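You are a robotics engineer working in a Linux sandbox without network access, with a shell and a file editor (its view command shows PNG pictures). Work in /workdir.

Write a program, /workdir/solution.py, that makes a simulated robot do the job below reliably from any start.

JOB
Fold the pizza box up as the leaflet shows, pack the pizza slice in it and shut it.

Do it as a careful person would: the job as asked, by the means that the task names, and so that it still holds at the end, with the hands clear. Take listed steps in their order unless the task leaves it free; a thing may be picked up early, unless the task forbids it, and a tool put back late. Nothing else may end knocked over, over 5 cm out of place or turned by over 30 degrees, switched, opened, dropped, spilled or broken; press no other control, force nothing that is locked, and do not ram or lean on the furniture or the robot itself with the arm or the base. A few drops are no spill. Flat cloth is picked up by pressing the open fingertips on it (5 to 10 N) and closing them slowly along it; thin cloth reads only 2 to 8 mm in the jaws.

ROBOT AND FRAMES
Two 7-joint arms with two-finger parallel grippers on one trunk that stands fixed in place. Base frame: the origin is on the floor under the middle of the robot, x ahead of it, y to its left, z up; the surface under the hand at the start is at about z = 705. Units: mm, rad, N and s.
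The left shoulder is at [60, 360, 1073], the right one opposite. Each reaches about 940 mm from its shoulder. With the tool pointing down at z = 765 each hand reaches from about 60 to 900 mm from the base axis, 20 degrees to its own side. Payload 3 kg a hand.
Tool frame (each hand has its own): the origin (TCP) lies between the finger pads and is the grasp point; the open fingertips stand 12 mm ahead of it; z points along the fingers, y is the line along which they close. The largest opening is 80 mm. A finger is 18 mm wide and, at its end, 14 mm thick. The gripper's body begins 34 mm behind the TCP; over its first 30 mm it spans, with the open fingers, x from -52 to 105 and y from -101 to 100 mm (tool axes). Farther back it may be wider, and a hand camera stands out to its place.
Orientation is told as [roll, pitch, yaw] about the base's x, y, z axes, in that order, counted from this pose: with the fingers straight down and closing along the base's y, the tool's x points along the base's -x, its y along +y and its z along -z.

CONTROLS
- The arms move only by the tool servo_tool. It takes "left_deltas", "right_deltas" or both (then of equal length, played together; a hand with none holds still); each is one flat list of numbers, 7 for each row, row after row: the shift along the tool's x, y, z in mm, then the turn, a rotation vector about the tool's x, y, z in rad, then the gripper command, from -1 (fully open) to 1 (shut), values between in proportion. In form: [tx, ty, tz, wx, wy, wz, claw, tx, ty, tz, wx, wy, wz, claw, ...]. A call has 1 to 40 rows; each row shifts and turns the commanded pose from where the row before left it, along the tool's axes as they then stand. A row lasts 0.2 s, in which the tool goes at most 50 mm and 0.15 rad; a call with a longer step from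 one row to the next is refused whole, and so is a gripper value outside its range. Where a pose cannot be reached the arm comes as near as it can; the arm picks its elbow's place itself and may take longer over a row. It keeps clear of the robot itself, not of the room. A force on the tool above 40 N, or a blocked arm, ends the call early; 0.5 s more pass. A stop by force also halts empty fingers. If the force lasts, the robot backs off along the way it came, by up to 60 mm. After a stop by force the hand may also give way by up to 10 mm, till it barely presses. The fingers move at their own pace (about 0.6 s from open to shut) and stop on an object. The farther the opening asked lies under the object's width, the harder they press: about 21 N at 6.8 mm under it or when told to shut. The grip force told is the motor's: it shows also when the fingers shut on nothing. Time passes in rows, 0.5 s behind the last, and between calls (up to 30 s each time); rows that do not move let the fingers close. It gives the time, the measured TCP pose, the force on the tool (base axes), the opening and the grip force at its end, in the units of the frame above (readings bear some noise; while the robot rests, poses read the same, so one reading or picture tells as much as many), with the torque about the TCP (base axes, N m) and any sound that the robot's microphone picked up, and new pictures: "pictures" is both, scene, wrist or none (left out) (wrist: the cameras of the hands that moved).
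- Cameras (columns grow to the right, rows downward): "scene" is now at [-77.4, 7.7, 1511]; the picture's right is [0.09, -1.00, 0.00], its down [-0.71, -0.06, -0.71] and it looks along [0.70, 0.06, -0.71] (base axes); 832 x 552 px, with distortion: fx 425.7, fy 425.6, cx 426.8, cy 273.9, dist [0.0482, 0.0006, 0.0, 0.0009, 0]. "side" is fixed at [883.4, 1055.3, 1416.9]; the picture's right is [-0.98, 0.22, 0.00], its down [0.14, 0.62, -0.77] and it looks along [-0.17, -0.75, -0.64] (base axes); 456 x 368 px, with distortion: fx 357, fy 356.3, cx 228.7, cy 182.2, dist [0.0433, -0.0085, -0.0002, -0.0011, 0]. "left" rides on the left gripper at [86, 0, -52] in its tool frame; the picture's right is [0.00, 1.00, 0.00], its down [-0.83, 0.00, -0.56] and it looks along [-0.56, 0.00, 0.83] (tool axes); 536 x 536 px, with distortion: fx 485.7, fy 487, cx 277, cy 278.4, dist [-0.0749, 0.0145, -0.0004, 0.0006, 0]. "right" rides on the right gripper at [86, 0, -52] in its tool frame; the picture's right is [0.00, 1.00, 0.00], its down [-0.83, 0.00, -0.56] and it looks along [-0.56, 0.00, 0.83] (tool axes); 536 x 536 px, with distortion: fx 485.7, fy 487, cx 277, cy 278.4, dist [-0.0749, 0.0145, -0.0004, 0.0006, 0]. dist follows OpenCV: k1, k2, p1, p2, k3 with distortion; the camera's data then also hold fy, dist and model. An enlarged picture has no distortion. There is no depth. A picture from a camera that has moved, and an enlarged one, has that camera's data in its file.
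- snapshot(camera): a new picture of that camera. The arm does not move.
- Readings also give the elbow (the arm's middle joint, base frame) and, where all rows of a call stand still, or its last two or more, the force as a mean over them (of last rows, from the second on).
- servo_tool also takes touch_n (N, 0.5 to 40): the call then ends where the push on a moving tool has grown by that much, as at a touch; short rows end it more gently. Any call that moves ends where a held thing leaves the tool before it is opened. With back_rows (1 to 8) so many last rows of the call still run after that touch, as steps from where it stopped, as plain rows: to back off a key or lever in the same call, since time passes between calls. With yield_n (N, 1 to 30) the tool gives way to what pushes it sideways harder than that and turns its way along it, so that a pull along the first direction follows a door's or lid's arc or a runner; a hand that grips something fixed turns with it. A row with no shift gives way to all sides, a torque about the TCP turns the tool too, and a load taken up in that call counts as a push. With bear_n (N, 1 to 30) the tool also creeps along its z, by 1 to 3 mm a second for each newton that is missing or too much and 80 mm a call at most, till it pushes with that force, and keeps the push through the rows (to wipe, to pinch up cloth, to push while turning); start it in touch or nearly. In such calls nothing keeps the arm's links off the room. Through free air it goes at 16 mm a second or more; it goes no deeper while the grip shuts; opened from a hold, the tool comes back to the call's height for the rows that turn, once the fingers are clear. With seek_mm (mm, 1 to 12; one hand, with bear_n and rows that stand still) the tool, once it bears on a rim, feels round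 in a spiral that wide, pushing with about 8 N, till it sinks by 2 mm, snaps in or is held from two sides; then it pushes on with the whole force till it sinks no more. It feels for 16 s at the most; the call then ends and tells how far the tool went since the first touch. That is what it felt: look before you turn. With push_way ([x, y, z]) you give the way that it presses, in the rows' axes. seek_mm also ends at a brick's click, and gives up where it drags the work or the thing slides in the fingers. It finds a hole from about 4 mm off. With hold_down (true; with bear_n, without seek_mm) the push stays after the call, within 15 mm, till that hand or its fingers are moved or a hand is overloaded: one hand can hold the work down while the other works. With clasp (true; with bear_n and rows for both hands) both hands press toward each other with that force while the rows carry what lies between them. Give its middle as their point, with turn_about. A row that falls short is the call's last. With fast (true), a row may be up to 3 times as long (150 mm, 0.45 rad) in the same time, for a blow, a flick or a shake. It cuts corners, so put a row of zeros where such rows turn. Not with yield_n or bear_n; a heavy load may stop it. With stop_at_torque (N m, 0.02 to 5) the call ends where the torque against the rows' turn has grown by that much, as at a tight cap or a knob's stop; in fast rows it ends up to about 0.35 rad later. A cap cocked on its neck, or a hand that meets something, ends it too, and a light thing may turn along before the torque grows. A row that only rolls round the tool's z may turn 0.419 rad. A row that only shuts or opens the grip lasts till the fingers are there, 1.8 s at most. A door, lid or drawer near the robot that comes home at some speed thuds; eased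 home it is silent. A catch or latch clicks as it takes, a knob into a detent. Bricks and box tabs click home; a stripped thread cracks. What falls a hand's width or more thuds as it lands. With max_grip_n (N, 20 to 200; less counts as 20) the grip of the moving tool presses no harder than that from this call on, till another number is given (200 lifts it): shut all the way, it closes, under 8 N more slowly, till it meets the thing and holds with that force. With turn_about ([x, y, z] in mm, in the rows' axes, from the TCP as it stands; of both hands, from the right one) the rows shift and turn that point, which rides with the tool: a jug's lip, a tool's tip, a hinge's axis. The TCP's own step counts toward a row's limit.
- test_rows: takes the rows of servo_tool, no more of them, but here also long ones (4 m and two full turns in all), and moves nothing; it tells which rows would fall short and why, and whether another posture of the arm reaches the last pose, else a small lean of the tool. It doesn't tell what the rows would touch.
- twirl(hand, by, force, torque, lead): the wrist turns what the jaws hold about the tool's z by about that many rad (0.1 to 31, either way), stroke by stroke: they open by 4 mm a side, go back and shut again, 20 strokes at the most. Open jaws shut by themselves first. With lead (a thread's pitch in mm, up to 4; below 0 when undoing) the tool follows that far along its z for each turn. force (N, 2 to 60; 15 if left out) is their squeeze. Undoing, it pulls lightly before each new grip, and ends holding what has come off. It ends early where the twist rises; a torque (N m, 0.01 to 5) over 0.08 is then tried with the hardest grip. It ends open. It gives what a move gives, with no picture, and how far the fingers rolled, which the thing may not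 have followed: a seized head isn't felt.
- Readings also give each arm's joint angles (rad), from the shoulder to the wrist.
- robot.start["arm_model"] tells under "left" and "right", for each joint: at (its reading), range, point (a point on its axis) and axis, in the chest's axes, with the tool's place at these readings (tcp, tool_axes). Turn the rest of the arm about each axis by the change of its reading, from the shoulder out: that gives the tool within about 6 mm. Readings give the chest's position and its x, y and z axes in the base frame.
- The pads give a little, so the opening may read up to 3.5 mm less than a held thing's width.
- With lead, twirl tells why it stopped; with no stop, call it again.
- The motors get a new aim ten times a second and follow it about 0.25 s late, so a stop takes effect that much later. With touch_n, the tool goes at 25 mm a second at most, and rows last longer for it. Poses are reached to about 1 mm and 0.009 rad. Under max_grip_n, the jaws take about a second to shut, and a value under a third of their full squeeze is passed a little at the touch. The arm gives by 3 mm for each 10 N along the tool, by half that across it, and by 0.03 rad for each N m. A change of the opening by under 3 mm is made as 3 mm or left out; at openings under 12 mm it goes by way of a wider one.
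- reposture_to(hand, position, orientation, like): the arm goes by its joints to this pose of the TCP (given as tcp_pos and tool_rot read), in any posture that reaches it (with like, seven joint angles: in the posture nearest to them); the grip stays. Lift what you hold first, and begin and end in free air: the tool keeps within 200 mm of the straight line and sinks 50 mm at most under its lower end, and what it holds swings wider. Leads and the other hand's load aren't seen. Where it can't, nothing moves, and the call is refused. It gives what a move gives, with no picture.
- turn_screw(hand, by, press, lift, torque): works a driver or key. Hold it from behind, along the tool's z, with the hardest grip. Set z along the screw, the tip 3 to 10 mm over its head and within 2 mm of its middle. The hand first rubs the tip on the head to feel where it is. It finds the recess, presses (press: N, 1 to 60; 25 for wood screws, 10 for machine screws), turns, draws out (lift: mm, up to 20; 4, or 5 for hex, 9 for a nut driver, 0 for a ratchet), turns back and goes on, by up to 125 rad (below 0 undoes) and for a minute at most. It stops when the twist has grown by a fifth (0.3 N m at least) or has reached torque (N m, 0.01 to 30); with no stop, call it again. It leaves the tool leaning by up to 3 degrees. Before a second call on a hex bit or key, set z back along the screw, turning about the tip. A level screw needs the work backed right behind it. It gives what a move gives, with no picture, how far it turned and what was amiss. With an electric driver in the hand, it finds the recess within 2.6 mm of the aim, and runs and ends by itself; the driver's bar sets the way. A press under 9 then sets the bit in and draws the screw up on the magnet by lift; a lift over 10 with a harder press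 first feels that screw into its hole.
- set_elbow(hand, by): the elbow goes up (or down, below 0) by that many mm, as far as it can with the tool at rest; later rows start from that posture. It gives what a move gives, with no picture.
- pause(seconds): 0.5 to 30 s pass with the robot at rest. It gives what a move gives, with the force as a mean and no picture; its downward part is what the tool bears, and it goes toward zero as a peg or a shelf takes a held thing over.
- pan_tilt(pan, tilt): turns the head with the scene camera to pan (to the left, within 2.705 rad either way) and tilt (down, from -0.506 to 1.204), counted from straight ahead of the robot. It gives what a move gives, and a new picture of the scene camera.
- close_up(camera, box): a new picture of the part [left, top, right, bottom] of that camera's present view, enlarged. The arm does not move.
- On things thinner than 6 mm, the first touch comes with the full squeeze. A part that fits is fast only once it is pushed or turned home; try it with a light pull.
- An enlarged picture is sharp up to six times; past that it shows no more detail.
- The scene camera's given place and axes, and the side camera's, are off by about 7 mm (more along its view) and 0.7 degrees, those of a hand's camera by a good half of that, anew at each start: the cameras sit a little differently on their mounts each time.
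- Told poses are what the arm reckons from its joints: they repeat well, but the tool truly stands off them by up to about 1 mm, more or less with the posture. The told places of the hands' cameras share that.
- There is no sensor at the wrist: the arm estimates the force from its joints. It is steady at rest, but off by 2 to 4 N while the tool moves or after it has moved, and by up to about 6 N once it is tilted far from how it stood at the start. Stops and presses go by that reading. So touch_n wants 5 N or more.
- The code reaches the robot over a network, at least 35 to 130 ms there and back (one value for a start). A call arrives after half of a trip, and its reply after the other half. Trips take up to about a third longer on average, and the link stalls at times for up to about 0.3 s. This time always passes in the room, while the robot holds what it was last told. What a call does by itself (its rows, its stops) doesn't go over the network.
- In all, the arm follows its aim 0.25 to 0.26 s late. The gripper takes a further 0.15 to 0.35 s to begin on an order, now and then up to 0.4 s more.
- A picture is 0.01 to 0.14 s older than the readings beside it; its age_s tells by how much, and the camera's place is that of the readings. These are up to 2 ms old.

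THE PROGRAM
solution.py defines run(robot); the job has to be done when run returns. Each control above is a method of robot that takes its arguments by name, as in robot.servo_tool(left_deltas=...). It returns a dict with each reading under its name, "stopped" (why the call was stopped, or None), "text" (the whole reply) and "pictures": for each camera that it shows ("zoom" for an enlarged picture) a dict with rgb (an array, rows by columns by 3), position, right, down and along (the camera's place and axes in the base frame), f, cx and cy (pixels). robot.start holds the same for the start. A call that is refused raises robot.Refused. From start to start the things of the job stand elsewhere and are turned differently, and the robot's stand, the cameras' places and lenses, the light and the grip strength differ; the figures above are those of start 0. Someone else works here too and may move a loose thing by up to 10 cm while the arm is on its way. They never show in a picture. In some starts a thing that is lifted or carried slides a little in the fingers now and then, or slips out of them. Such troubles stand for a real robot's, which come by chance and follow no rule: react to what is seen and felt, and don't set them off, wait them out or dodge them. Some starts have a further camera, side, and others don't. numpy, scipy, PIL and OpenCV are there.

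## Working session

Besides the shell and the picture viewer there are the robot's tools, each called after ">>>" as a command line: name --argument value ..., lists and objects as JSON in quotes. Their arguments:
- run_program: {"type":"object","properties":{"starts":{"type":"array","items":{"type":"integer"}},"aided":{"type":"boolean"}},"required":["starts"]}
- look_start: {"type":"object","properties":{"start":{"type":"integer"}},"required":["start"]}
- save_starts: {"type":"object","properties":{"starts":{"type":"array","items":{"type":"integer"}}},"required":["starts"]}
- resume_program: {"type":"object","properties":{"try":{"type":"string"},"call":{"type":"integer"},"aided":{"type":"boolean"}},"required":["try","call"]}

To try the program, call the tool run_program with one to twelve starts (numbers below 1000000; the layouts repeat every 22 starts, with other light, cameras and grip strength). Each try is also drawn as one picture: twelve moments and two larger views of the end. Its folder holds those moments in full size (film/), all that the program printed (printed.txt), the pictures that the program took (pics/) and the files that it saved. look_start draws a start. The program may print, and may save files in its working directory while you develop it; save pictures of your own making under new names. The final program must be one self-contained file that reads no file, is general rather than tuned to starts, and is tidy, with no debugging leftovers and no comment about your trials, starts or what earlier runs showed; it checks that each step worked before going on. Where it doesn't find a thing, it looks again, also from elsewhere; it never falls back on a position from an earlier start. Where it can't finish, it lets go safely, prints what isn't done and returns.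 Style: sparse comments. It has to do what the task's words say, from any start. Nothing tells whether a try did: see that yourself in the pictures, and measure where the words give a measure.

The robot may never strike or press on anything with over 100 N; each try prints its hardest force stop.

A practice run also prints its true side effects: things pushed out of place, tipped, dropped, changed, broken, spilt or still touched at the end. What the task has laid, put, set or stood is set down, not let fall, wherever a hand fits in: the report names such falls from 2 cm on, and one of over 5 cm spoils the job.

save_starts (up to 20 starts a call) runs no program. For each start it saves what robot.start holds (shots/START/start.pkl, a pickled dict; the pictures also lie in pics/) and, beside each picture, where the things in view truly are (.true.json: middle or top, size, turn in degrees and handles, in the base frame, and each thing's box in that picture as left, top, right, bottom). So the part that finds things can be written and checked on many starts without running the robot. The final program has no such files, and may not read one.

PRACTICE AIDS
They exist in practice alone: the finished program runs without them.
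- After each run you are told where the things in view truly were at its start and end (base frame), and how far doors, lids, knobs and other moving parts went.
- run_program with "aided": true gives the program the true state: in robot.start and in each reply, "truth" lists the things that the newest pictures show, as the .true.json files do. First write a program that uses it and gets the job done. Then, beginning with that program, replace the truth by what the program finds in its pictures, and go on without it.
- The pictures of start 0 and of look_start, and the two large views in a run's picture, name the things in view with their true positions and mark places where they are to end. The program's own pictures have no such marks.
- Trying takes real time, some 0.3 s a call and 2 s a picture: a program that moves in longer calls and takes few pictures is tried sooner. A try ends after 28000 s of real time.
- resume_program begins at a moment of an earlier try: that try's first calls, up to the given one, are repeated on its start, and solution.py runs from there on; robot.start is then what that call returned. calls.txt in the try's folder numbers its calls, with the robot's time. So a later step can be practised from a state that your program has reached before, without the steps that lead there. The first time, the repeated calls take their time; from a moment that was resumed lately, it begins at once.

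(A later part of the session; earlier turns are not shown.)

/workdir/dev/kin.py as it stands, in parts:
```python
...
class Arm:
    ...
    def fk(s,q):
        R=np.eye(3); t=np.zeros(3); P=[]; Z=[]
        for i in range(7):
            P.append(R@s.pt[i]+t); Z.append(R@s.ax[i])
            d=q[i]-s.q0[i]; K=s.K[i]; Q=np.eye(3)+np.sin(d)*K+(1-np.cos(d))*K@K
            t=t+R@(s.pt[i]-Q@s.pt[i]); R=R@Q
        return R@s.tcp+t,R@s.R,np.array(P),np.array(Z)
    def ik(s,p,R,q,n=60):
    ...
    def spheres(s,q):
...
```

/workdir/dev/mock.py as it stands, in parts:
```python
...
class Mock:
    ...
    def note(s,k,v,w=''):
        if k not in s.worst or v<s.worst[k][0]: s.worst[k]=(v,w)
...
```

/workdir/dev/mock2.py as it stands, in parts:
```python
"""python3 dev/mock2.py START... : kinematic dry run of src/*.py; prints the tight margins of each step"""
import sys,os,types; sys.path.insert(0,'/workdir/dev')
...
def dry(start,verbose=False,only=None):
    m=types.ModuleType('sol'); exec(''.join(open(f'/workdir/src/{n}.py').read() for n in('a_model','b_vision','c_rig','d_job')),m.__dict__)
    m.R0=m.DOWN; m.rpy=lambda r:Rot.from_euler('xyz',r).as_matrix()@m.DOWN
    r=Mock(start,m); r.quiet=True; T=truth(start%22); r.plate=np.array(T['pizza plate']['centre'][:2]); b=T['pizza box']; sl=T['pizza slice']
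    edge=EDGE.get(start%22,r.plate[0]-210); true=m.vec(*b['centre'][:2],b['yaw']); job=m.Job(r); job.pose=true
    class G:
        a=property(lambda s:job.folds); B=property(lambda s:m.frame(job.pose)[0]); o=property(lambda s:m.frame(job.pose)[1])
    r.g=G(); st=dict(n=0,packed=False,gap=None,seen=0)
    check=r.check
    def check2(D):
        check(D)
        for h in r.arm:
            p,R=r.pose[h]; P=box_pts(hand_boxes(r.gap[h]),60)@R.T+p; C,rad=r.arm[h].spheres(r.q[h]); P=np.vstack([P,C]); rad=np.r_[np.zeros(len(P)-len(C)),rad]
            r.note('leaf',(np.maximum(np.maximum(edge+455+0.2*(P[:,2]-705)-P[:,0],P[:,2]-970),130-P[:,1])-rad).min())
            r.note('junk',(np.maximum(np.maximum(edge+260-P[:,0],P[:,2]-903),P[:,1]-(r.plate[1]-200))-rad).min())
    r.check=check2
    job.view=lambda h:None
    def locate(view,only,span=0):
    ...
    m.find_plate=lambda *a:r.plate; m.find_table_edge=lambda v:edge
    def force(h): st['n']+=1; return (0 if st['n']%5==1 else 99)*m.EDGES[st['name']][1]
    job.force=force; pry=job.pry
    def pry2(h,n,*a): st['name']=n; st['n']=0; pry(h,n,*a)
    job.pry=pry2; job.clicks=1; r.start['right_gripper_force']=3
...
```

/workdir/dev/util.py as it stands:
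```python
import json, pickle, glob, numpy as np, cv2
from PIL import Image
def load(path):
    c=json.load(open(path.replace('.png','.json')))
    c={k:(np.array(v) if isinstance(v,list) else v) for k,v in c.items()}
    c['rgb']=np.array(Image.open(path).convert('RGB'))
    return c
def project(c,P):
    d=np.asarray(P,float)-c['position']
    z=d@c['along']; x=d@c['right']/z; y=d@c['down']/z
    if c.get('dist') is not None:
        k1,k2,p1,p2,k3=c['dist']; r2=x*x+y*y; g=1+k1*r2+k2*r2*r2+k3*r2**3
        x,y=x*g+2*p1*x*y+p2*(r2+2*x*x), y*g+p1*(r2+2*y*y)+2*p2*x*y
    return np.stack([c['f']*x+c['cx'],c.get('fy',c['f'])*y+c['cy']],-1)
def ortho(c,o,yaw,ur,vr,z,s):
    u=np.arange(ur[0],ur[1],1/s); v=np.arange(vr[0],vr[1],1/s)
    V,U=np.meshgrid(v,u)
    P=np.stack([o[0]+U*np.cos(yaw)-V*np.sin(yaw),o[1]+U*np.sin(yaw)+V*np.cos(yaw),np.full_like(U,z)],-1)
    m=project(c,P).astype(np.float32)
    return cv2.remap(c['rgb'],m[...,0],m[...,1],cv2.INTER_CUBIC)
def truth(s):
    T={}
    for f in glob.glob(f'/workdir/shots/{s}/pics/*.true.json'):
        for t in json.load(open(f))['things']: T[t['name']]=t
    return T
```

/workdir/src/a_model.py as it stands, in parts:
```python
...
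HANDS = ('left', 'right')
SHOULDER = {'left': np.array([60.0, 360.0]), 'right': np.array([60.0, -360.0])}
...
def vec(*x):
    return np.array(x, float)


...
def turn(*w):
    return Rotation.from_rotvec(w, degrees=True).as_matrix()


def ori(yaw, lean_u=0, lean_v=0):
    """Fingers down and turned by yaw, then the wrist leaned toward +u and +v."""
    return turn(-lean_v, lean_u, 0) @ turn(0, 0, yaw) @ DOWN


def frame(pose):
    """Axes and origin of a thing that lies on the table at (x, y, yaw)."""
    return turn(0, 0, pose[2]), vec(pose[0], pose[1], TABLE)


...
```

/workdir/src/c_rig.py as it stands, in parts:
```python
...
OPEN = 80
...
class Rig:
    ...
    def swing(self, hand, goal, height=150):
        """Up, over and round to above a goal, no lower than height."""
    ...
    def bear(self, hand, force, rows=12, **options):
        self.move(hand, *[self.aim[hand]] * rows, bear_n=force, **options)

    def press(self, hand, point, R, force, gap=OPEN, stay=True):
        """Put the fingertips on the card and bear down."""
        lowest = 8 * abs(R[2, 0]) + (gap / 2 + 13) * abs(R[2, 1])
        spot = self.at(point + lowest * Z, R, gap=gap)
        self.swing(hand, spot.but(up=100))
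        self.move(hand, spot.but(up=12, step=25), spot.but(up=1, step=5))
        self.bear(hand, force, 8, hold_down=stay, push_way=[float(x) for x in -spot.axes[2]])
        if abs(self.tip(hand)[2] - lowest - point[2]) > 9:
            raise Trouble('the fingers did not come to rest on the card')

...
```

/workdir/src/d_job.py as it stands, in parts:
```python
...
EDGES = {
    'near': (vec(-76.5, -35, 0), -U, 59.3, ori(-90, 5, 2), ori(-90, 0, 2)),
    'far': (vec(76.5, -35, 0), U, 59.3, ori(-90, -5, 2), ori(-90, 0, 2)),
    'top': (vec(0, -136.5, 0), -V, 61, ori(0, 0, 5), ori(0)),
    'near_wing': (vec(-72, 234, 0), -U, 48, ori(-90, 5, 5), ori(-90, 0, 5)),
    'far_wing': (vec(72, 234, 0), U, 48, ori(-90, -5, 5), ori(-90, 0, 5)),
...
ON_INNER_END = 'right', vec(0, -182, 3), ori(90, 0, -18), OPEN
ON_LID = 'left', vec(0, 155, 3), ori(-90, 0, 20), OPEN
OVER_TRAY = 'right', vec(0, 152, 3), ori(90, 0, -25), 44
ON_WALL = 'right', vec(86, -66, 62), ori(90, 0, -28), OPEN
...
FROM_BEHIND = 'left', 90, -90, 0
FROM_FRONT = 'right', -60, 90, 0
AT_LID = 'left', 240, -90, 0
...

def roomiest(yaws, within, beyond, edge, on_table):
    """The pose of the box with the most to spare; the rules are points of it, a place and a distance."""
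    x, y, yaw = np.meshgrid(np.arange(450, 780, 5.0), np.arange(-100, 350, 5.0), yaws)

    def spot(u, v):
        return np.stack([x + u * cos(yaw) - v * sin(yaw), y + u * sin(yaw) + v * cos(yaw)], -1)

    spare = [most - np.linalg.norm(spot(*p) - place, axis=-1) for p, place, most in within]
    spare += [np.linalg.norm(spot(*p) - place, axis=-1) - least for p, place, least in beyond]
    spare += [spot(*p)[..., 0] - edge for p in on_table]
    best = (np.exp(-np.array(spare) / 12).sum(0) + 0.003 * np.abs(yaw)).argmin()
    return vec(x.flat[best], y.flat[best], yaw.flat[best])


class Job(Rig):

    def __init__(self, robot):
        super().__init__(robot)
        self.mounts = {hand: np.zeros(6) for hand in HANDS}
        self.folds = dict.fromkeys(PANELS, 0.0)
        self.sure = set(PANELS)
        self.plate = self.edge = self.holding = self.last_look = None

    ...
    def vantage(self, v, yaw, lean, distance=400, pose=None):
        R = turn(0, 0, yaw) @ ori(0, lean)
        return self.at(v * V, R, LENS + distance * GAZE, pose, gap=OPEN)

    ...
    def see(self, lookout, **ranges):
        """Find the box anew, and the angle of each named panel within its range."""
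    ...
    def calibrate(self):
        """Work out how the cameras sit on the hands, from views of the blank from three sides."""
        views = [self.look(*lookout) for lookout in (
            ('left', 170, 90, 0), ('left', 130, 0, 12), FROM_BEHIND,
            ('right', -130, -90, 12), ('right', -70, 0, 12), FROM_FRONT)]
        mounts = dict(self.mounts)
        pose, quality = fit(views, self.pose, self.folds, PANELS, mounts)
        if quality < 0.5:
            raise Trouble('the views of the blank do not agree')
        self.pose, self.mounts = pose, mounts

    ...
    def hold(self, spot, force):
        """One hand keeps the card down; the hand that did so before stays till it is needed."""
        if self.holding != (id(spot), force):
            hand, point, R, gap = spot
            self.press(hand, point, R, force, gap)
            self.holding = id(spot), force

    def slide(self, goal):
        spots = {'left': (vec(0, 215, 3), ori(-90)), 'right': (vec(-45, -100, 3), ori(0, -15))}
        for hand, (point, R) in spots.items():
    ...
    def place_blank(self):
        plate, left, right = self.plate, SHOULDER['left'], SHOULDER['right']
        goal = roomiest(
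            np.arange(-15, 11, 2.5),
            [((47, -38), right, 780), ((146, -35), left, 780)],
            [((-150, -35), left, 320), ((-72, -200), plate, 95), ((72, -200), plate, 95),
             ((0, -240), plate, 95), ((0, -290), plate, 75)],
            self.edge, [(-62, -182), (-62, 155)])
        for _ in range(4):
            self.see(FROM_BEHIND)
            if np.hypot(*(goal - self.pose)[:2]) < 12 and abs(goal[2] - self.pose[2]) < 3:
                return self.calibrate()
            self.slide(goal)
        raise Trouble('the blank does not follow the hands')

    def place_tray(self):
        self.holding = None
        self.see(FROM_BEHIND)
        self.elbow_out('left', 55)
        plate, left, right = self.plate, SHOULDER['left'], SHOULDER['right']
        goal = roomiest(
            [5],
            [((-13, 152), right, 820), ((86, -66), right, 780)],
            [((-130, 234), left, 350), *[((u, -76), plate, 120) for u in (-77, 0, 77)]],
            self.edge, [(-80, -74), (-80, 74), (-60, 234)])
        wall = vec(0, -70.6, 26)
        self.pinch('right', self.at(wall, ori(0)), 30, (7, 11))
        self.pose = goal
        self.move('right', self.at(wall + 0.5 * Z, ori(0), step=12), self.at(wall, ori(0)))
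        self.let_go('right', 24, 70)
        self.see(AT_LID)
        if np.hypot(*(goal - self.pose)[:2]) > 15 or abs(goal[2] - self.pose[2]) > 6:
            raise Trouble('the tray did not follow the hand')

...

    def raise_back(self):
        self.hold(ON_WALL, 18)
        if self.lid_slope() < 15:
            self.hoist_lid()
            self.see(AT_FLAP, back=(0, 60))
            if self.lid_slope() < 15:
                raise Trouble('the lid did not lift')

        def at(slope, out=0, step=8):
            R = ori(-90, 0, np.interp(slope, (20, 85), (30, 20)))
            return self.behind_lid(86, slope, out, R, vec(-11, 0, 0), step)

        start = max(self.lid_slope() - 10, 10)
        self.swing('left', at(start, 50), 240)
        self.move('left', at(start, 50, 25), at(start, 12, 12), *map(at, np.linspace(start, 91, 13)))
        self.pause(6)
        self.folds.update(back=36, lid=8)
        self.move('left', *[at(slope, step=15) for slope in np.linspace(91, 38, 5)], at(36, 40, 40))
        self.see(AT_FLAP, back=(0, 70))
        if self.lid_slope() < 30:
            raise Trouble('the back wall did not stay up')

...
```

```bash
cd /workdir; python3 - <<'E'
s=open('dev/mock2.py').read()
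s=s.replace("    check=r.check\n","""    check=r.check; note=r.note
    def note2(k,v,w=''):
        if k not in r.worst or v<r.worst[k][0]:
            f=sys._getframe(); N=[]
            while f:
                if f.f_code.co_filename=='<string>': N.append(f.f_code.co_name)
                f=f.f_back
            note(k,v,w+'@'+'<'.join([n for n in N if n not in('play','move','<lambda>','stand_up','look')][:2]))
    r.note=note2
""")
open('dev/mock2.py','w').write(s)
E
(python3 dev/mock2.py 0 > /tmp/m0 &  python3 dev/mock2.py 12 > /tmp/m1; wait); cat /tmp/m0 /tmp/m1
```

```text
finding the blank, the    1s 
sliding the blank to w   58s rlim=0(q7@swing<calibrate)
the near side            53s 
the far side             47s arms=13(8-15@pry<fold_side)
the far back ear         34s 
the near back ear        29s 
the near front ear       36s 
the far front ear        28s 
the front wall           81s arms=-4(7-11@raise_front) rbox=8(body/inner@push<raise_front)
the inner wall           30s rbox=-18(body/inner@roll_inner) rtab=18(@roll_inner)
moving the tray to whe   12s rbox=10(body/front@pinch<place_tray)
the near wing            51s arms=17(15-15@push<fold_wing) lbox=9(body/near_wing@push<fold_wing) rbox=8(cam/base@press<hold) rtab=11(@press<hold)
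the far wing             43s arms=17(15-15@push<fold_wing) lbox=9(body/far_wing@push<fold_wing) rbox=8(cam/base@swing<pry) rtab=11(@swing<pry)
the flap                 41s rbox=8(cam/base@swing<pry) rtab=11(@swing<pry)
the back wall            62s arms=-17(lhand-8@swing<press) lbox=1(body/flap@raise_back) ltab=17(@raise_back) rbox=13(cam/near_back@swing<press)
packing the slice        24s rbox=6(body/front@set_down<pack)
shutting the lid         61s lbox=-23(arm/flap@shut) ltab=15(@shut)
0 480 (575, 190, -2) (600, 95, 5) t=692 
finding the blank, the    2s 
sliding the blank to w   57s lerr=-27(@swing<calibrate) lhop=-18(@swing<calibrate) llim=0(q7@swing<calibrate) plate=-13(@slide<place_blank) rlim=10(q7@swing<calibrate)
the near side            53s arms=-18(15-8@push<fold_side) junk=21(@swing<press) llim=0(q1@swing<pry)
the far side             47s arms=7(12-8@push<fold_side) junk=21(@swing<pry) lerr=-82(@push<fold_side) llim=0(q1@swing<pry) plate=-19(@pry<fold_side)
the far back ear         34s junk=21(@swing<press) lerr=-38(@fold_ear) llim=0(q2@fold_ear) plate=7(@fold_ear)
the near back ear        33s junk=21(@swing<pinch) lerr=-557(@fold_ear) llim=0(q7@fold_ear)
the near front ear       36s junk=21(@swing<press) lerr=-842(@press<hold) llim=0(q7@swing<press)
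the far front ear        28s junk=22(@fold_ear) plate=3(@fold_ear)
the front wall           81s junk=22(@swing<pry) lerr=-838(@press<hold) llim=0(q7@swing<press) plate=14(@push<raise_front) rbox=8(body/inner@push<raise_front) rlim=0(q1@push<raise_front)
the inner wall           30s plate=5(@roll_inner) rbox=-18(body/inner@roll_inner) rlim=0(q1@roll_inner) rtab=18(@roll_inner)
moving the tray to whe   15s junk=-5(@place_tray) lerr=-889(@swing<see) llim=0(q7@swing<see) plate=-12(@place_tray) rbox=10(body/near@place_tray) rlim=2(q1@pinch<place_tray)
the near wing            51s arms=25(lblock@push<fold_wing) junk=-0(@swing<press) lbox=9(body/near_wing@push<fold_wing) lerr=-468(@swing<see) llim=0(q2@swing<pry) rbox=8(cam/base@press<hold) rerr=-5(@press<hold) rlim=0(q1@press<hold) rtab=11(@press<hold)
the far wing             43s arms=25(lblock@push<fold_wing) junk=16(@swing<pry) lbox=9(body/far_wing@push<fold_wing) leaf=-73(@swing<push) lerr=-514(@push<fold_wing) llim=0(q2@swing<pry) rbox=8(cam/base@swing<pry) rtab=11(@swing<pry)
the flap                 41s junk=16(@swing<pry) lerr=-454(@swing<pry) llim=0(q2@swing<pry) rbox=8(cam/base@swing<pry) rtab=11(@swing<pry)
the back wall            62s arms=20(lhand-12@swing<press) junk=-19(@press<hold) lbox=1(body/flap@raise_back) leaf=-43(@raise_back) lerr=-838(@hoist_lid<raise_back) lhop=-97(@swing<raise_back) llim=0(q2@swing<pinch) lreach=0(@swing<see) ltab=17(@raise_back) rbox=13(cam/near_back@swing<press) rlim=1(q1@swing<press)
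packing the slice        23s rbox=6(body/front@set_down<pack) rlim=3(q2@swing<see)
shutting the lid         61s lbox=-19(body/flap@shut) lerr=-465(@shut) llim=0(q2@swing<shut) ltab=15(@shut) rlim=2(q2@shut)
12 355 (490, -35, 0) (705, -100, 5) t=697 
```

```bash
cd /workdir; python3 - <<'E'
s=open('src/d_job.py').read()
a=s.index('def roomiest'); b=s.index('class Job')
s=s[:a]+'''def roomiest(yaws, spare):
    """The pose of the box that leaves the most to spare; spare(spot) lists the margins in mm."""
    x, y, yaw = np.meshgrid(np.arange(450, 780, 5.0), np.arange(-100, 350, 5.0), yaws)

    def spot(u, v):
        return x + 1j * y + (u + 1j * v) * np.exp(1j * np.radians(yaw))

    best = (np.exp(-np.array(spare(spot)) / 12).sum(0) + 0.003 * np.abs(yaw)).argmin()
    return vec(x.flat[best], y.flat[best], yaw.flat[best])


def tray_place(plate, edge):
    """Where both hands reach the sides and ears, clear of the plate."""
    left, right, plate = (complex(*p) for p in (SHOULDER['left'], SHOULDER['right'], plate))
    return roomiest(np.arange(-15, 11, 2.5), lambda spot: [
        780 - abs(spot(47, -38) - right), 780 - abs(spot(146, -35) - left), abs(spot(-150, -35) - left) - 320,
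        *[abs(spot(*p) - plate) - 95 for p in ((-72, -200), (72, -200), (0, -240))],
        abs(spot(0, -290) - plate) - 75, spot(0, 0).imag - 125,
        *[spot(-62, v).real - edge for v in (-182, 160)]])


def lid_place(plate, edge):
    """Where the right hand can hold the lid down while the left one reaches its wings."""
    left, right, plate = (complex(*p) for p in (SHOULDER['left'], SHOULDER['right'], plate))
    return roomiest([5], lambda spot: [
        820 - abs(spot(-13, 152) - right), 780 - abs(spot(86, -66) - right), abs(spot(-130, 234) - left) - 350,
        *[abs(spot(u, -76) - plate) - 115 for u in (-77, 0, 77)], spot(0, 0).imag - max(plate.imag + 100, 30),
        *[spot(*p).real - edge for p in ((-80, -74), (-80, 74), (-60, 234))], edge + 240 - spot(0, 0).real])


'''+s[b:]
a=s.index("        plate, left, right = self.plate, SHOULDER['left'], SHOULDER['right']\n        goal = roomiest(\n            np.arange"); b=s.index("        for _ in range(4):\n            self.see(FROM_BEHIND)")
s=s[:a]+"        goal = tray_place(self.plate, self.edge)\n"+s[b:]
a=s.index("        plate, left, right = self.plate, SHOULDER['left'], SHOULDER['right']\n        goal = roomiest(\n            [5]"); b=s.index("        wall = vec(0, -70.6, 26)")
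s=s[:a]+"        goal = lid_place(self.plate, self.edge)\n"+s[b:]
s=s.replace("('left', 170, 90, 0), ('left', 130, 0, 12), FROM_BEHIND,","('left', 170, 60, 0), ('left', 130, -15, 12), FROM_BEHIND,")
s=s.replace("('right', -130, -90, 12), ('right', -70, 0, 12), FROM_FRONT)]","('right', -110, -60, 12), ('right', -70, 15, 12), FROM_FRONT)]")
s=s.replace("ON_LID = 'left', vec(0, 155, 3), ori(-90, 0, 20), OPEN","ON_LID = 'left', vec(0, 160, 3), ori(-90, 0, 24), OPEN")
s=s.replace('''        """One hand keeps the card down; the hand that did so before stays till it is needed."""
        if self.holding != (id(spot), force):
            hand, point, R, gap = spot
            self.press(hand, point, R, force, gap)
            self.holding = id(spot), force
''','''        """One hand keeps the card down; the hand that did so before stays till it is needed."""
        hand, point, R, gap = spot
        if self.holding is not spot:
            self.press(hand, point, R, force, gap)
        elif abs(self.force(hand)[2] - force) > 7:
            self.bear_down(hand, force, True)
        self.holding = spot
''')
s=s.replace('''    def raise_back(self):
        self.hold(ON_WALL, 18)
''','''    def raise_back(self):
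        self.swing('left', self.vantage(*AT_LID[1:]), 240)
        self.hold(ON_WALL, 18)
''')
open('src/d_job.py','w').write(s)
s=open('src/c_rig.py').read()
s=s.replace('''    def press(self''','''    def bear_down(self, hand, force, stay):
        self.bear(hand, force, 8, hold_down=stay, push_way=(-self.aim[hand].axes[2]).tolist())

    def press(self''').replace("        self.bear(hand, force, 8, hold_down=stay, push_way=[float(x) for x in -spot.axes[2]])\n","        self.bear_down(hand, force, stay)\n")
open('src/c_rig.py','w').write(s)
s=open('dev/mock2.py').read()
s=s.replace("*m.EDGES[st['name']][1]","*m.EDGES[st.get('name','top')][1]").replace("    def pry2(h,n,*a)","    job.bear_down=lambda *a:None\n    def pry2(h,n,*a)")
open('dev/mock2.py','w').write(s)
E
time (python3 dev/mock2.py 0 1 2 3 4 5 6 7 8 9 10 > /tmp/m0 &  python3 dev/mock2.py 11 12 13 14 15 16 17 18 19 20 21 > /tmp/m1; wait); cat /tmp/m0 /tmp/m1 | cut -c1-600
```

```text
0 480 (575, 190, -2) (600, 90, 5) t=654 11:arms=14(15-8@swing<push); 14:arms=-4(11-7@hoist_lid<raise_back)
1 464 (570, 175, -2) (600, 75, 5) t=655 3:arms=15(8-15@pry<fold_side); 8:arms=12(7-11@raise_front); 11:arms=14(15-8@swing<push); 14:arms=-3(11-7@hoist_lid<raise_back)
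2 467 (575, 170, -2) (605, 70, 5) t=655 11:arms=7(15-8@swing<push); 14:arms=-7(11-7@hoist_lid<raise_back)
3 427 (535, 210, -2) (590, 95, 5) t=656 11:lhop=-15(@swing<see); 13:arms=15(8-15@pry<fold_flap); 14:arms=1(11-7@hoist_lid<raise_back)
4 400 (535, 180, 0) (590, 75, 5) t=658 11:lhop=-22(@swing<see); 12:arms=-11(8-12@push<fold_wing); 13:arms=14(8-8@pry<fold_flap); 14:arms=2(11-7@hoist_lid<raise_back)
5 425 (525, 235, -2) (575, 130, 5) t=655 3:arms=14(8-15@pry<fold_side); 8:arms=4(6-11@raise_front); 11:lhop=-22(@swing<see); 13:arms=8(8-15@pry<fold_flap) llim=3(q1@push<fold_flap); 14:arms=-1(11-7@hoist_lid<raise_back)
6 535 (620, 155, -2) (640, 65, 5) t=655 11:arms=13(15-8@swing<push); 14:arms=-6(11-7@hoist_lid<raise_back)
7 459 (570, 175, -2) (600, 70, 5) t=656 3:arms=8(8-15@pry<fold_side); 8:arms=7(7-11@raise_front); 14:arms=1(11-7@hoist_lid<raise_back)
8 380 (525, 185, 0) (585, 75, 5) t=656 11:arms=5(15-8@swing<push) lhop=-17(@swing<see); 12:arms=-11(8-12@push<fold_wing); 14:arms=-5(11-7@hoist_lid<raise_back)
9 460 (570, 175, -2) (600, 70, 5) t=655 14:arms=-0(11-7@hoist_lid<raise_back)
10 363 (540, 245, -15) (575, 130, 5) t=655 1:rlim=0(q7@swing<calibrate); 3:arms=-8(8-15@pry<fold_side); 8:arms=-9(6-11@raise_front) rreach=4(@raise_front); 11:lhop=-25(@swing<see); 12:arms=-13(8-15@pry<fold_wing) leaf=22(@push<fold_wing); 14:arms=-0(11-7@hoist_lid<raise_back)
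11 459 (570, 175, -2) (600, 75, 5) t=654 3:arms=7(8-15@pry<fold_side); 8:arms=7(6-11@raise_front); 14:arms=-1(11-7@hoist_lid<raise_back)
12 355 (535, 255, -15) (570, 135, 5) t=656 1:rerr=-2(@swing<calibrate) rlim=0(q7@swing<calibrate); 8:rreach=0(@raise_front); 11:lhop=-23(@swing<see); 12:arms=-11(8-12@push<fold_wing) leaf=19(@push<fold_wing); 13:arms=8(8-15@pry<fold_flap) llim=2(q1@push<fold_flap); 14:arms=2(11-7@hoist_lid<raise_back)
13 378 (530, 185, 0) (585, 75, 5) t=657 2:arms=7(15-8@swing<pry); 5:llim=0(q7@pinch<fold_ear); 11:arms=-67(8-8@push<fold_wing) lhop=-21(@swing<see); 12:arms=-19(8-15@pry<fold_wing) lhop=-15(@swing<see); 13:arms=-10(8-8@pry<fold_flap); 14:arms=-7(11-7@hoist_lid<raise_back)
14 394 (530, 185, 0) (590, 75, 5) t=656 2:arms=11(15-8@swing<pry); 5:llim=3(q7@pinch<fold_ear); 11:arms=1(15-8@swing<push) lhop=-19(@swing<see); 12:arms=-11(8-12@push<fold_wing); 13:arms=-8(8-8@pry<fold_flap); 14:arms=-7(11-7@hoist_lid<raise_back)
15 404 (535, 185, 0) (595, 70, 5) t=655 11:arms=12(15-8@swing<push) lhop=-15(@swing<see); 13:arms=5(8-8@pry<fold_flap); 14:arms=-3(11-7@hoist_lid<raise_back)
16 446 (550, 200, -2) (590, 90, 5) t=655 8:arms=12(7-11@raise_front); 11:arms=14(15-8@swing<push) lhop=-16(@swing<see); 12:arms=-12(8-12@push<fold_wing); 13:arms=9(8-8@pry<fold_flap); 14:arms=-3(11-7@hoist_lid<raise_back)
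17 568 (635, 150, -2) (655, 65, 5) t=655 4:plate=6(@press<hold); 5:plate=6(@swing<pinch); 6:plate=6(@swing<press); 14:arms=3(11-7@hoist_lid<raise_back)
18 502 (600, 155, 0) (625, 60, 5) t=656 2:arms=15(15-8@swing<push); 11:arms=6(15-8@swing<push); 14:arms=-9(11-7@hoist_lid<raise_back)
19 419 (540, 185, 0) (595, 75, 5) t=657 2:arms=13(15-8@swing<pry); 11:arms=2(15-8@swing<push) lhop=-16(@swing<see); 14:arms=-8(11-7@hoist_lid<raise_back)
20 433 (555, 175, 0) (595, 70, 5) t=657 11:lhop=-16(@swing<see); 13:arms=12(7-8@pry<fold_flap); 14:arms=2(11-7@hoist_lid<raise_back)
21 480 (585, 165, 0) (610, 70, 5) t=655 11:arms=14(15-8@swing<push); 14:arms=-3(11-7@hoist_lid<raise_back)
real	6m45.944s
user	13m17.425s
sys	0m0.536s
```

```bash
cd /workdir; cat > dev/nul.py <<'E'
import sys,pickle,re; sys.path.insert(0,'/workdir/dev')
from kin import *
R0=np.diag([-1.,1,-1]); np.set_printoptions(suppress=True,precision=2,linewidth=200)
def readlog(run):
    L=[]
    for blk in open(f'/workdir/runs/{run}/log.txt').read().split('\n\n'):
        d={k:eval(v) for k,v in re.findall(r'^([a-z_ ]+): ([-\[\]0-9., ]+)$',blk,re.M)}
        if 'left_tcp_pos' in d: L.append(d)
    return L
if __name__=='__main__':
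  for run in sys.argv[1:]:
    st=pickle.load(open(f"/workdir/shots/{int(run.split('start')[1])%40}/start.pkl",'rb')); L=readlog(run)
    A={h:Arm(st['arm_model'][h],np.array(st['chest position']),h) for h in('left','right')}
    for h in('left',):
        a=A[h]; n=0
        for d0,d1 in zip(L,L[1:]):
            q0,q1=np.array(d0[h+'_joint angles']),np.array(d1[h+'_joint angles'])
            if np.abs(q1-q0).max()<0.25: continue
            p0,Q0=a.fk(q0)[:2]; p1,Q1=a.fk(q1)[:2]; w=Rot.from_matrix(Q0.T@Q1).as_rotvec(); q=q0
            for s in np.linspace(0,1,20): q=a.ik(p0+s*(p1-p0),Q0@Rot.from_rotvec(w*s).as_matrix(),q)[0]
            n+=1
            if n<16: print(d1['t'],'from',q0[[0,2,4]],'real',q1,'pinv',q[[0,2,4]])
    D=[]
    for d in L:
        S={h:A[h].spheres(np.array(d[h+'_joint angles'])) for h in A}
        x=np.linalg.norm(S['left'][0][:,None]-S['right'][0][None],axis=2)-S['left'][1][:,None]-S['right'][1][None]; D.append((round(x.min()),d['t'],tuple(map(int,np.unravel_index(x.argmin(),x.shape)))))
    print(run,sorted(D)[:8])
E
python3 dev/nul.py 031_start0 035_start0 043_start0
```

```text
5.6 from [-0.23  0.11 -0.09] real [-0.21  0.82  0.08  1.84 -0.13  0.49 -1.59] pinv [-0.2   0.07 -0.12]
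18.4 from [-0.21  0.08 -0.13] real [-0.25  0.81  0.15  1.88 -0.25  0.47 -1.86] pinv [-0.24  0.15 -0.24]
20.0 from [-0.25  0.15 -0.25] real [-0.31  0.52  0.24  1.97 -0.19  0.67 -1.9 ] pinv [-0.3   0.23 -0.18]
26.9 from [-0.31  0.23 -0.18] real [-0.26  0.81  0.16  1.87 -0.26  0.48 -1.83] pinv [-0.26  0.16 -0.25]
37.4 from [-0.26  0.16 -0.26] real [-0.18  0.61  0.07  2.31 -0.19  0.22 -1.47] pinv [-0.17  0.07 -0.18]
39.0 from [-0.18  0.07 -0.19] real [-0.27  0.25  0.19  2.4  -0.1   0.5  -1.54] pinv [-0.26  0.18 -0.09]
45.9 from [-0.28  0.19 -0.11] real [-0.21  0.64  0.1   2.25 -0.23  0.26 -1.52] pinv [-0.2   0.09 -0.22]
55.9 from [-0.2   0.09 -0.22] real [-0.3   0.27  0.21  2.38 -0.12  0.5  -1.57] pinv [-0.29  0.2  -0.11]
61.3 from [-0.3   0.21 -0.12] real [-0.17 -0.13  0.35  2.67  0.09  0.59 -1.47] pinv [-0.17  0.36  0.09]
71.7 from [-0.17  0.35  0.09] real [ 0.04  0.23  0.44  2.66 -0.08  0.34 -1.02] pinv [ 0.03  0.44 -0.09]
74.6 from [ 0.04  0.44 -0.08] real [ 0.22  0.54  0.2   2.56 -0.28  0.13 -0.89] pinv [ 0.23  0.2  -0.27]
99.9 from [ 0.29  0.12 -0.36] real [ 0.13  0.54  0.23  2.34 -0.31  0.27 -0.99] pinv [ 0.13  0.23 -0.3 ]
114.5 from [ 0.16  0.2  -0.33] real [ 0.21  0.45  0.2   2.58 -0.35  0.15 -0.88] pinv [ 0.22  0.2  -0.34]
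118.1 from [ 0.08  0.35 -0.25] real [ 0.08  0.83  0.26  1.59 -0.29  0.68 -1.15] pinv [ 0.09  0.26 -0.28]
138.2 from [ 0.09  0.24 -0.33] real [ 0.1   0.95  0.24  1.53 -0.31  0.59 -1.13] pinv [ 0.1   0.24 -0.31]
031_start0 [(17, 161.3, (8, 15)), (26, 121.1, (8, 15)), (26, 357.1, (8, 12)), (28, 122.6, (8, 15)), (29, 123.6, (8, 15)), (29, 124.4, (8, 15)), (29, 125.1, (8, 15)), (29, 125.9, (8, 15))]
416.1 from [-0.47  0.41  0.27] real [-0.57  0.35  0.52  2.34  0.34  0.55 -1.94] pinv [-0.55  0.51  0.35]
417.6 from [-0.57  0.52  0.34] real [-0.49  0.15  0.31  2.5  -0.1   0.5  -1.68] pinv [-0.49  0.31 -0.1 ]
422.2 from [-0.49  0.31 -0.1 ] real [-0.92  0.2   0.72  2.49 -0.28  0.52 -1.55] pinv [-0.49  0.31 -0.1 ]
437.3 from [-0.92  0.71 -0.28] real [-0.76  0.2   0.81  2.8  -0.14  0.28 -1.3 ] pinv [-0.77  0.82 -0.16]
440.2 from [-0.76  0.81 -0.14] real [-0.28  0.52  0.25  2.67 -0.51  0.06 -1.04] pinv [-0.28  0.25 -0.5 ]
455.4 from [-0.42  0.4  -0.45] real [-0.15  0.47  0.12  2.73 -0.54 -0.07 -1.  ] pinv [-0.15  0.12 -0.53]
462.6 from [-0.15  0.12 -0.54] real [-0.34  0.56  0.31  2.47 -0.5   0.14 -1.08] pinv [-0.33  0.31 -0.49]
477.1 from [-0.34  0.31 -0.51] real [-0.41  0.72  0.46  1.89 -0.42  0.54 -1.21] pinv [-0.39  0.44 -0.39]
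502.1 from [-0.37  0.42 -0.46] real [-0.41  0.72  0.41  2.12 -0.5   0.38 -1.11] pinv [-0.41  0.41 -0.5 ]
517.9 from [-0.41  0.44 -0.44] real [-0.17  0.36  0.03  2.41 -0.25  0.38  0.19] pinv [-0.14  0.01 -0.23]
536.5 from [-0.16  0.   -0.31] real [-0.9   0.52  0.66  2.38 -0.34  0.4  -1.47] pinv [-0.98  0.72 -0.45]
035_start0 [(15, 462.6, (15, 15)), (17, 502.1, (15, 15)), (17, 548.8, (15, 15)), (19, 480.1, (8, 15)), (20, 545.2, (15, 15)), (21, 481.7, (8, 15)), (21, 494.9, (8, 15)), (22, 482.6, (8, 15))]
567.0 from [-0.67  0.74 -0.39] real [-0.45  0.54  0.47  2.48 -0.62  0.3  -0.91] pinv [-0.46  0.47 -0.62]
585.0 from [ 0.11  0.45 -0.8 ] real [-0.21  0.23  0.5   2.47 -0.53  0.65 -0.74] pinv [-0.19  0.48 -0.52]
587.1 from [-0.21  0.5  -0.53] real [-0.87  0.53  0.68  2.07  0.29  0.75 -1.95] pinv [-0.94  0.76  0.23]
589.9 from [-0.87  0.68  0.29] real [-0.71  0.84  0.58  2.02  0.21  0.48 -1.95] pinv [-0.71  0.57  0.22]
611.8 from [-0.33  0.61  0.11] real [-0.74  0.64  0.64  2.09  0.23  0.57 -1.88] pinv [-0.75  0.64  0.22]
616.0 from [-0.74  0.64  0.23] real [-0.79  0.01  0.59  2.35  0.46  0.87 -0.43] pinv [-0.7   0.49  0.46]
642.9 from [-0.79  0.58  0.46] real [-0.86  0.19  0.55  2.29  0.75  1.02 -0.74] pinv [-0.87  0.56  0.75]
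645.2 from [-0.86  0.55  0.75] real [-0.76  0.65  0.52  2.24  0.74  0.64 -0.9 ] pinv [-0.75  0.51  0.75]
680.0 from [-0.01  0.42  0.67] real [0.4  0.57 0.04 2.17 0.36 0.34 0.18] pinv [0.4  0.04 0.36]
691.6 from [0.4  0.04 0.36] real [ 0.43  0.28 -0.02  2.23  0.27  0.56  0.27] pinv [ 0.44 -0.03  0.28]
043_start0 [(27, 575.1, (11, 8)), (37, 556.0, (15, 15)), (64, 573.8, (11, 8)), (93, 675.2, (8, 8)), (101, 572.4, (11, 8)), (101, 674.1, (8, 8)), (106, 554.5, (15, 15)), (106, 680.0, (8, 8))]
```

```bash
cd /workdir; cat > dev/swv.py <<'E'
import sys,pickle; sys.path.insert(0,'/workdir/dev')
from mock import *
exec(''.join(open(f'/workdir/src/{n}.py').read() for n in('a_model',)))
np.set_printoptions(suppress=True,precision=2,linewidth=200)
st=pickle.load(open('/workdir/shots/0/start.pkl','rb'))
A={h:Arm(st['arm_model'][h],np.array(st['chest position']),h) for h in HANDS}
print(A['left'].lim.T, A['right'].lim.T)
def swivel(a,q):
    P=a.fk(q)[2]; s,e,w=P[0],P[3],P[4]; d=(w-s)/np.linalg.norm(w-s); side=np.cross(Z,d); side/=np.linalg.norm(side); upv=np.cross(d,side)
    return np.degrees(np.arctan2((e-s)@side,(e-s)@upv))*(1 if a.side=='left' else -1)
def family_(h,p,R):
    a=A[h]; q=a.q0.copy(); q[1]=0.5; p0,R0=a.fk(q)[:2]; w=Rot.from_matrix(R0.T@R).as_rotvec()
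    for s in np.linspace(0,1,10): q=a.ik(p0+s*(p-p0),R0@Rot.from_rotvec(w*s).as_matrix(),q)[0]
    out={}
    for sg in(1,-1):
        x=q.copy(); last=None
        for k in range(70):
            p1,R1,P,Zs=a.fk(x); J=np.vstack([np.cross(Zs,p1-P).T/300,Zs.T]); n=np.linalg.svd(J)[2][-1]
            n*=np.sign(n@last) if last is not None else sg; last=n
            x,e=a.ik(p,R,x+0.05*n)
            if e>1 or np.minimum(x-a.lim[:,0],a.lim[:,1]-x).min()<0.04: break
            out[round(swivel(a,x))]=x
    return out
def clear(ql,qr):
    S=A['left'].spheres(ql),A['right'].spheres(qr)
    return (np.linalg.norm(S[0][0][:,None]-S[1][0][None],axis=2)-S[0][1][:,None]-S[1][1][None]).min()
def table(name,pose,L,Rr):
    B,o=frame(pose); F=[]
    for h,(pt,R) in zip(HANDS,(L,Rr)): F.append(family_(h,o+B@(vec(*pt)-R@vec(0,0,12)),B@R))
    print(name,pose,'L range',min(F[0]),max(F[0]),'R range',min(F[1]),max(F[1]))
    pick=lambda f,s:f[min(f,key=lambda k:abs(k-s))] if min(f)-3<=s<=max(f)+3 else None
    for sr in(-15,0,15,30,45):
        if pick(F[1],sr) is None: continue
        print('   R',f'{sr:3d}',*[f'{clear(pick(F[0],sl),pick(F[1],sr)):4.0f}' if pick(F[0],sl) is not None else '   -' for sl in(-30,-15,0,15,30,45,60)])
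for pose in((575,190,-2),(535,255,-15)):
    hA=((0,-168,8),ori(90,0,-15))
    table('far pry',pose,((150,-35,0),ori(-90,-5,2)),hA)
    table('near push',pose,((-45,-35,35),ori(-90,0,2)),hA)
    table('carry',pose,((0,160,8),ori(-90,0,24)),((0,-56,100),ori(0,0,22)))
for pose in((585,75,5),):
    hC=((0,152,8),ori(90,0,-25))
    table('near wing push',pose,((-50,232,16),ori(-90,0,5)),hC)
    table('far wing pry',pose,((134,234,0),ori(-90,-5,5)),hC)
    table('far wing push',pose,((50,232,16),ori(-90,0,5)),hC)
    table('flap pry',pose,((0,300,40),ori(0,0,-5)),hC)
    table('hoist',pose,((-72,112,130),turn(40,0,0)@ori(-90,0,3)),((86,-66,70),ori(90,0,-28)))
E
python3 dev/swv.py
```

```text
[[-2.86 -1.73 -2.86  0.1  -2.86 -0.58 -3.65]
 [ 2.86  1.73  2.86  3.04  2.86  3.12  2.08]] [[-2.86 -1.73 -2.86  0.1  -2.86 -0.58 -3.65]
 [ 2.86  1.73  2.86  3.04  2.86  3.12  2.08]]
far pry (575, 190, -2) L range -84 85 R range -63 85
   R -15  -21  -12   -0   23   45   55   60
   R   0  -20  -12   10   37   58   68   74
   R  15  -20  -12   10   37   58   68   74
   R  30  -20  -12   10   37   58   68   74
   R  45  -20  -12   10   37   58   68   74
near push (575, 190, -2) L range -59 92 R range -63 85
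   R -15  -83  -63  -12   16   16   16   16
   R   0  -73  -59   -8   28   28   28   28
   R  15  -21  -12   28   28   28   28   28
   R  30   28   28   28   28   28   28   28
   R  45   28   28   28   28   28   28   28
carry (575, 190, -2) L range -53 88 R range -96 97
   R -15  -36  -12    9   31   70  100  116
   R   0  -36  -12    9   31   73  112  116
   R  15  -36  -12    9   31   73  113  116
   R  30  -36  -12    9   31   73  113  116
   R  45  -36  -12    9   31   73  113  116
far pry (535, 255, -15) L range -70 86 R range -58 87
   R -15   -7  -18  -15   18   42   54   58
   R   0   -7  -18  -15   18   42   54   58
   R  15   -7  -18  -15   18   42   54   58
   R  30   -7  -18  -15   18   42   54   58
   R  45   -7  -18  -15   18   42   54   58
near push (535, 255, -15) L range -45 92 R range -58 87
   R -15  -43  -56  -48   28   28   28   28
   R   0  -22  -27  -21   28   28   28   28
   R  15   -4    7   28   28   28   28   28
   R  30   -4    7   28   28   28   28   28
   R  45   -4    7   28   28   28   28   28
carry (535, 255, -15) L range -64 87 R range -179 179
   R -15  -45  -27   -4   19   46   73   90
   R   0  -45  -27   -4   19   46   73   90
   R  15  -45  -27   -4   19   46   73   90
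   R  30  -45  -27   -4   19   46   73   90
   R  45  -45  -27   -4   19   46   73   90
near wing push (585, 75, 5) L range -48 92 R range -77 77
   R -15  -74  -84  -67   13   13   13   13
   R   0  -61  -69  -60   13   13   13   13
   R  15  -38  -45  -39   13   13   13   13
   R  30  -11  -16   -9   13   13   13   13
   R  45    1    5   13   13   13   13   13
far wing pry (585, 75, 5) L range -75 85 R range -77 77
   R -15  -18  -23  -16   19   43   52   52
   R   0  -18  -23  -16   19   43   52   52
   R  15  -18  -23  -16   19   43   52   52
   R  30  -18  -23  -16   19   43   52   52
   R  45  -18  -23  -16   19   43   52   52
far wing push (585, 75, 5) L range -68 90 R range -77 77
   R -15  -14  -13  -32   -5   13   13   13
   R   0  -14  -10  -18    8   13   13   13
   R  15  -14  -10    5   13   13   13   13
   R  30  -14  -10   13   13   13   13   13
   R  45  -14  -10   13   13   13   13   13
flap pry (585, 75, 5) L range -91 90 R range -77 77
   R -15  -33  -38   11   54   72   81   81
   R   0  -18  -24   22   65   81   81   81
   R  15    5    1   44   81   81   81   81
   R  30   19   30   74   81   81   81   81
   R  45   19   44   81   81   81   81   81
hoist (585, 75, 5) L range -81 96 R range -70 86
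   R -15  -19  -19  -19  -19  -19  -19  -19
   R   0  -16  -16  -16  -16  -16  -16  -16
   R  15   -9   -9   -9   -9   -9   -9   -9
   R  30    8    8    8    8    8    8    8
   R  45   30   30   30   30   30   30   30
```

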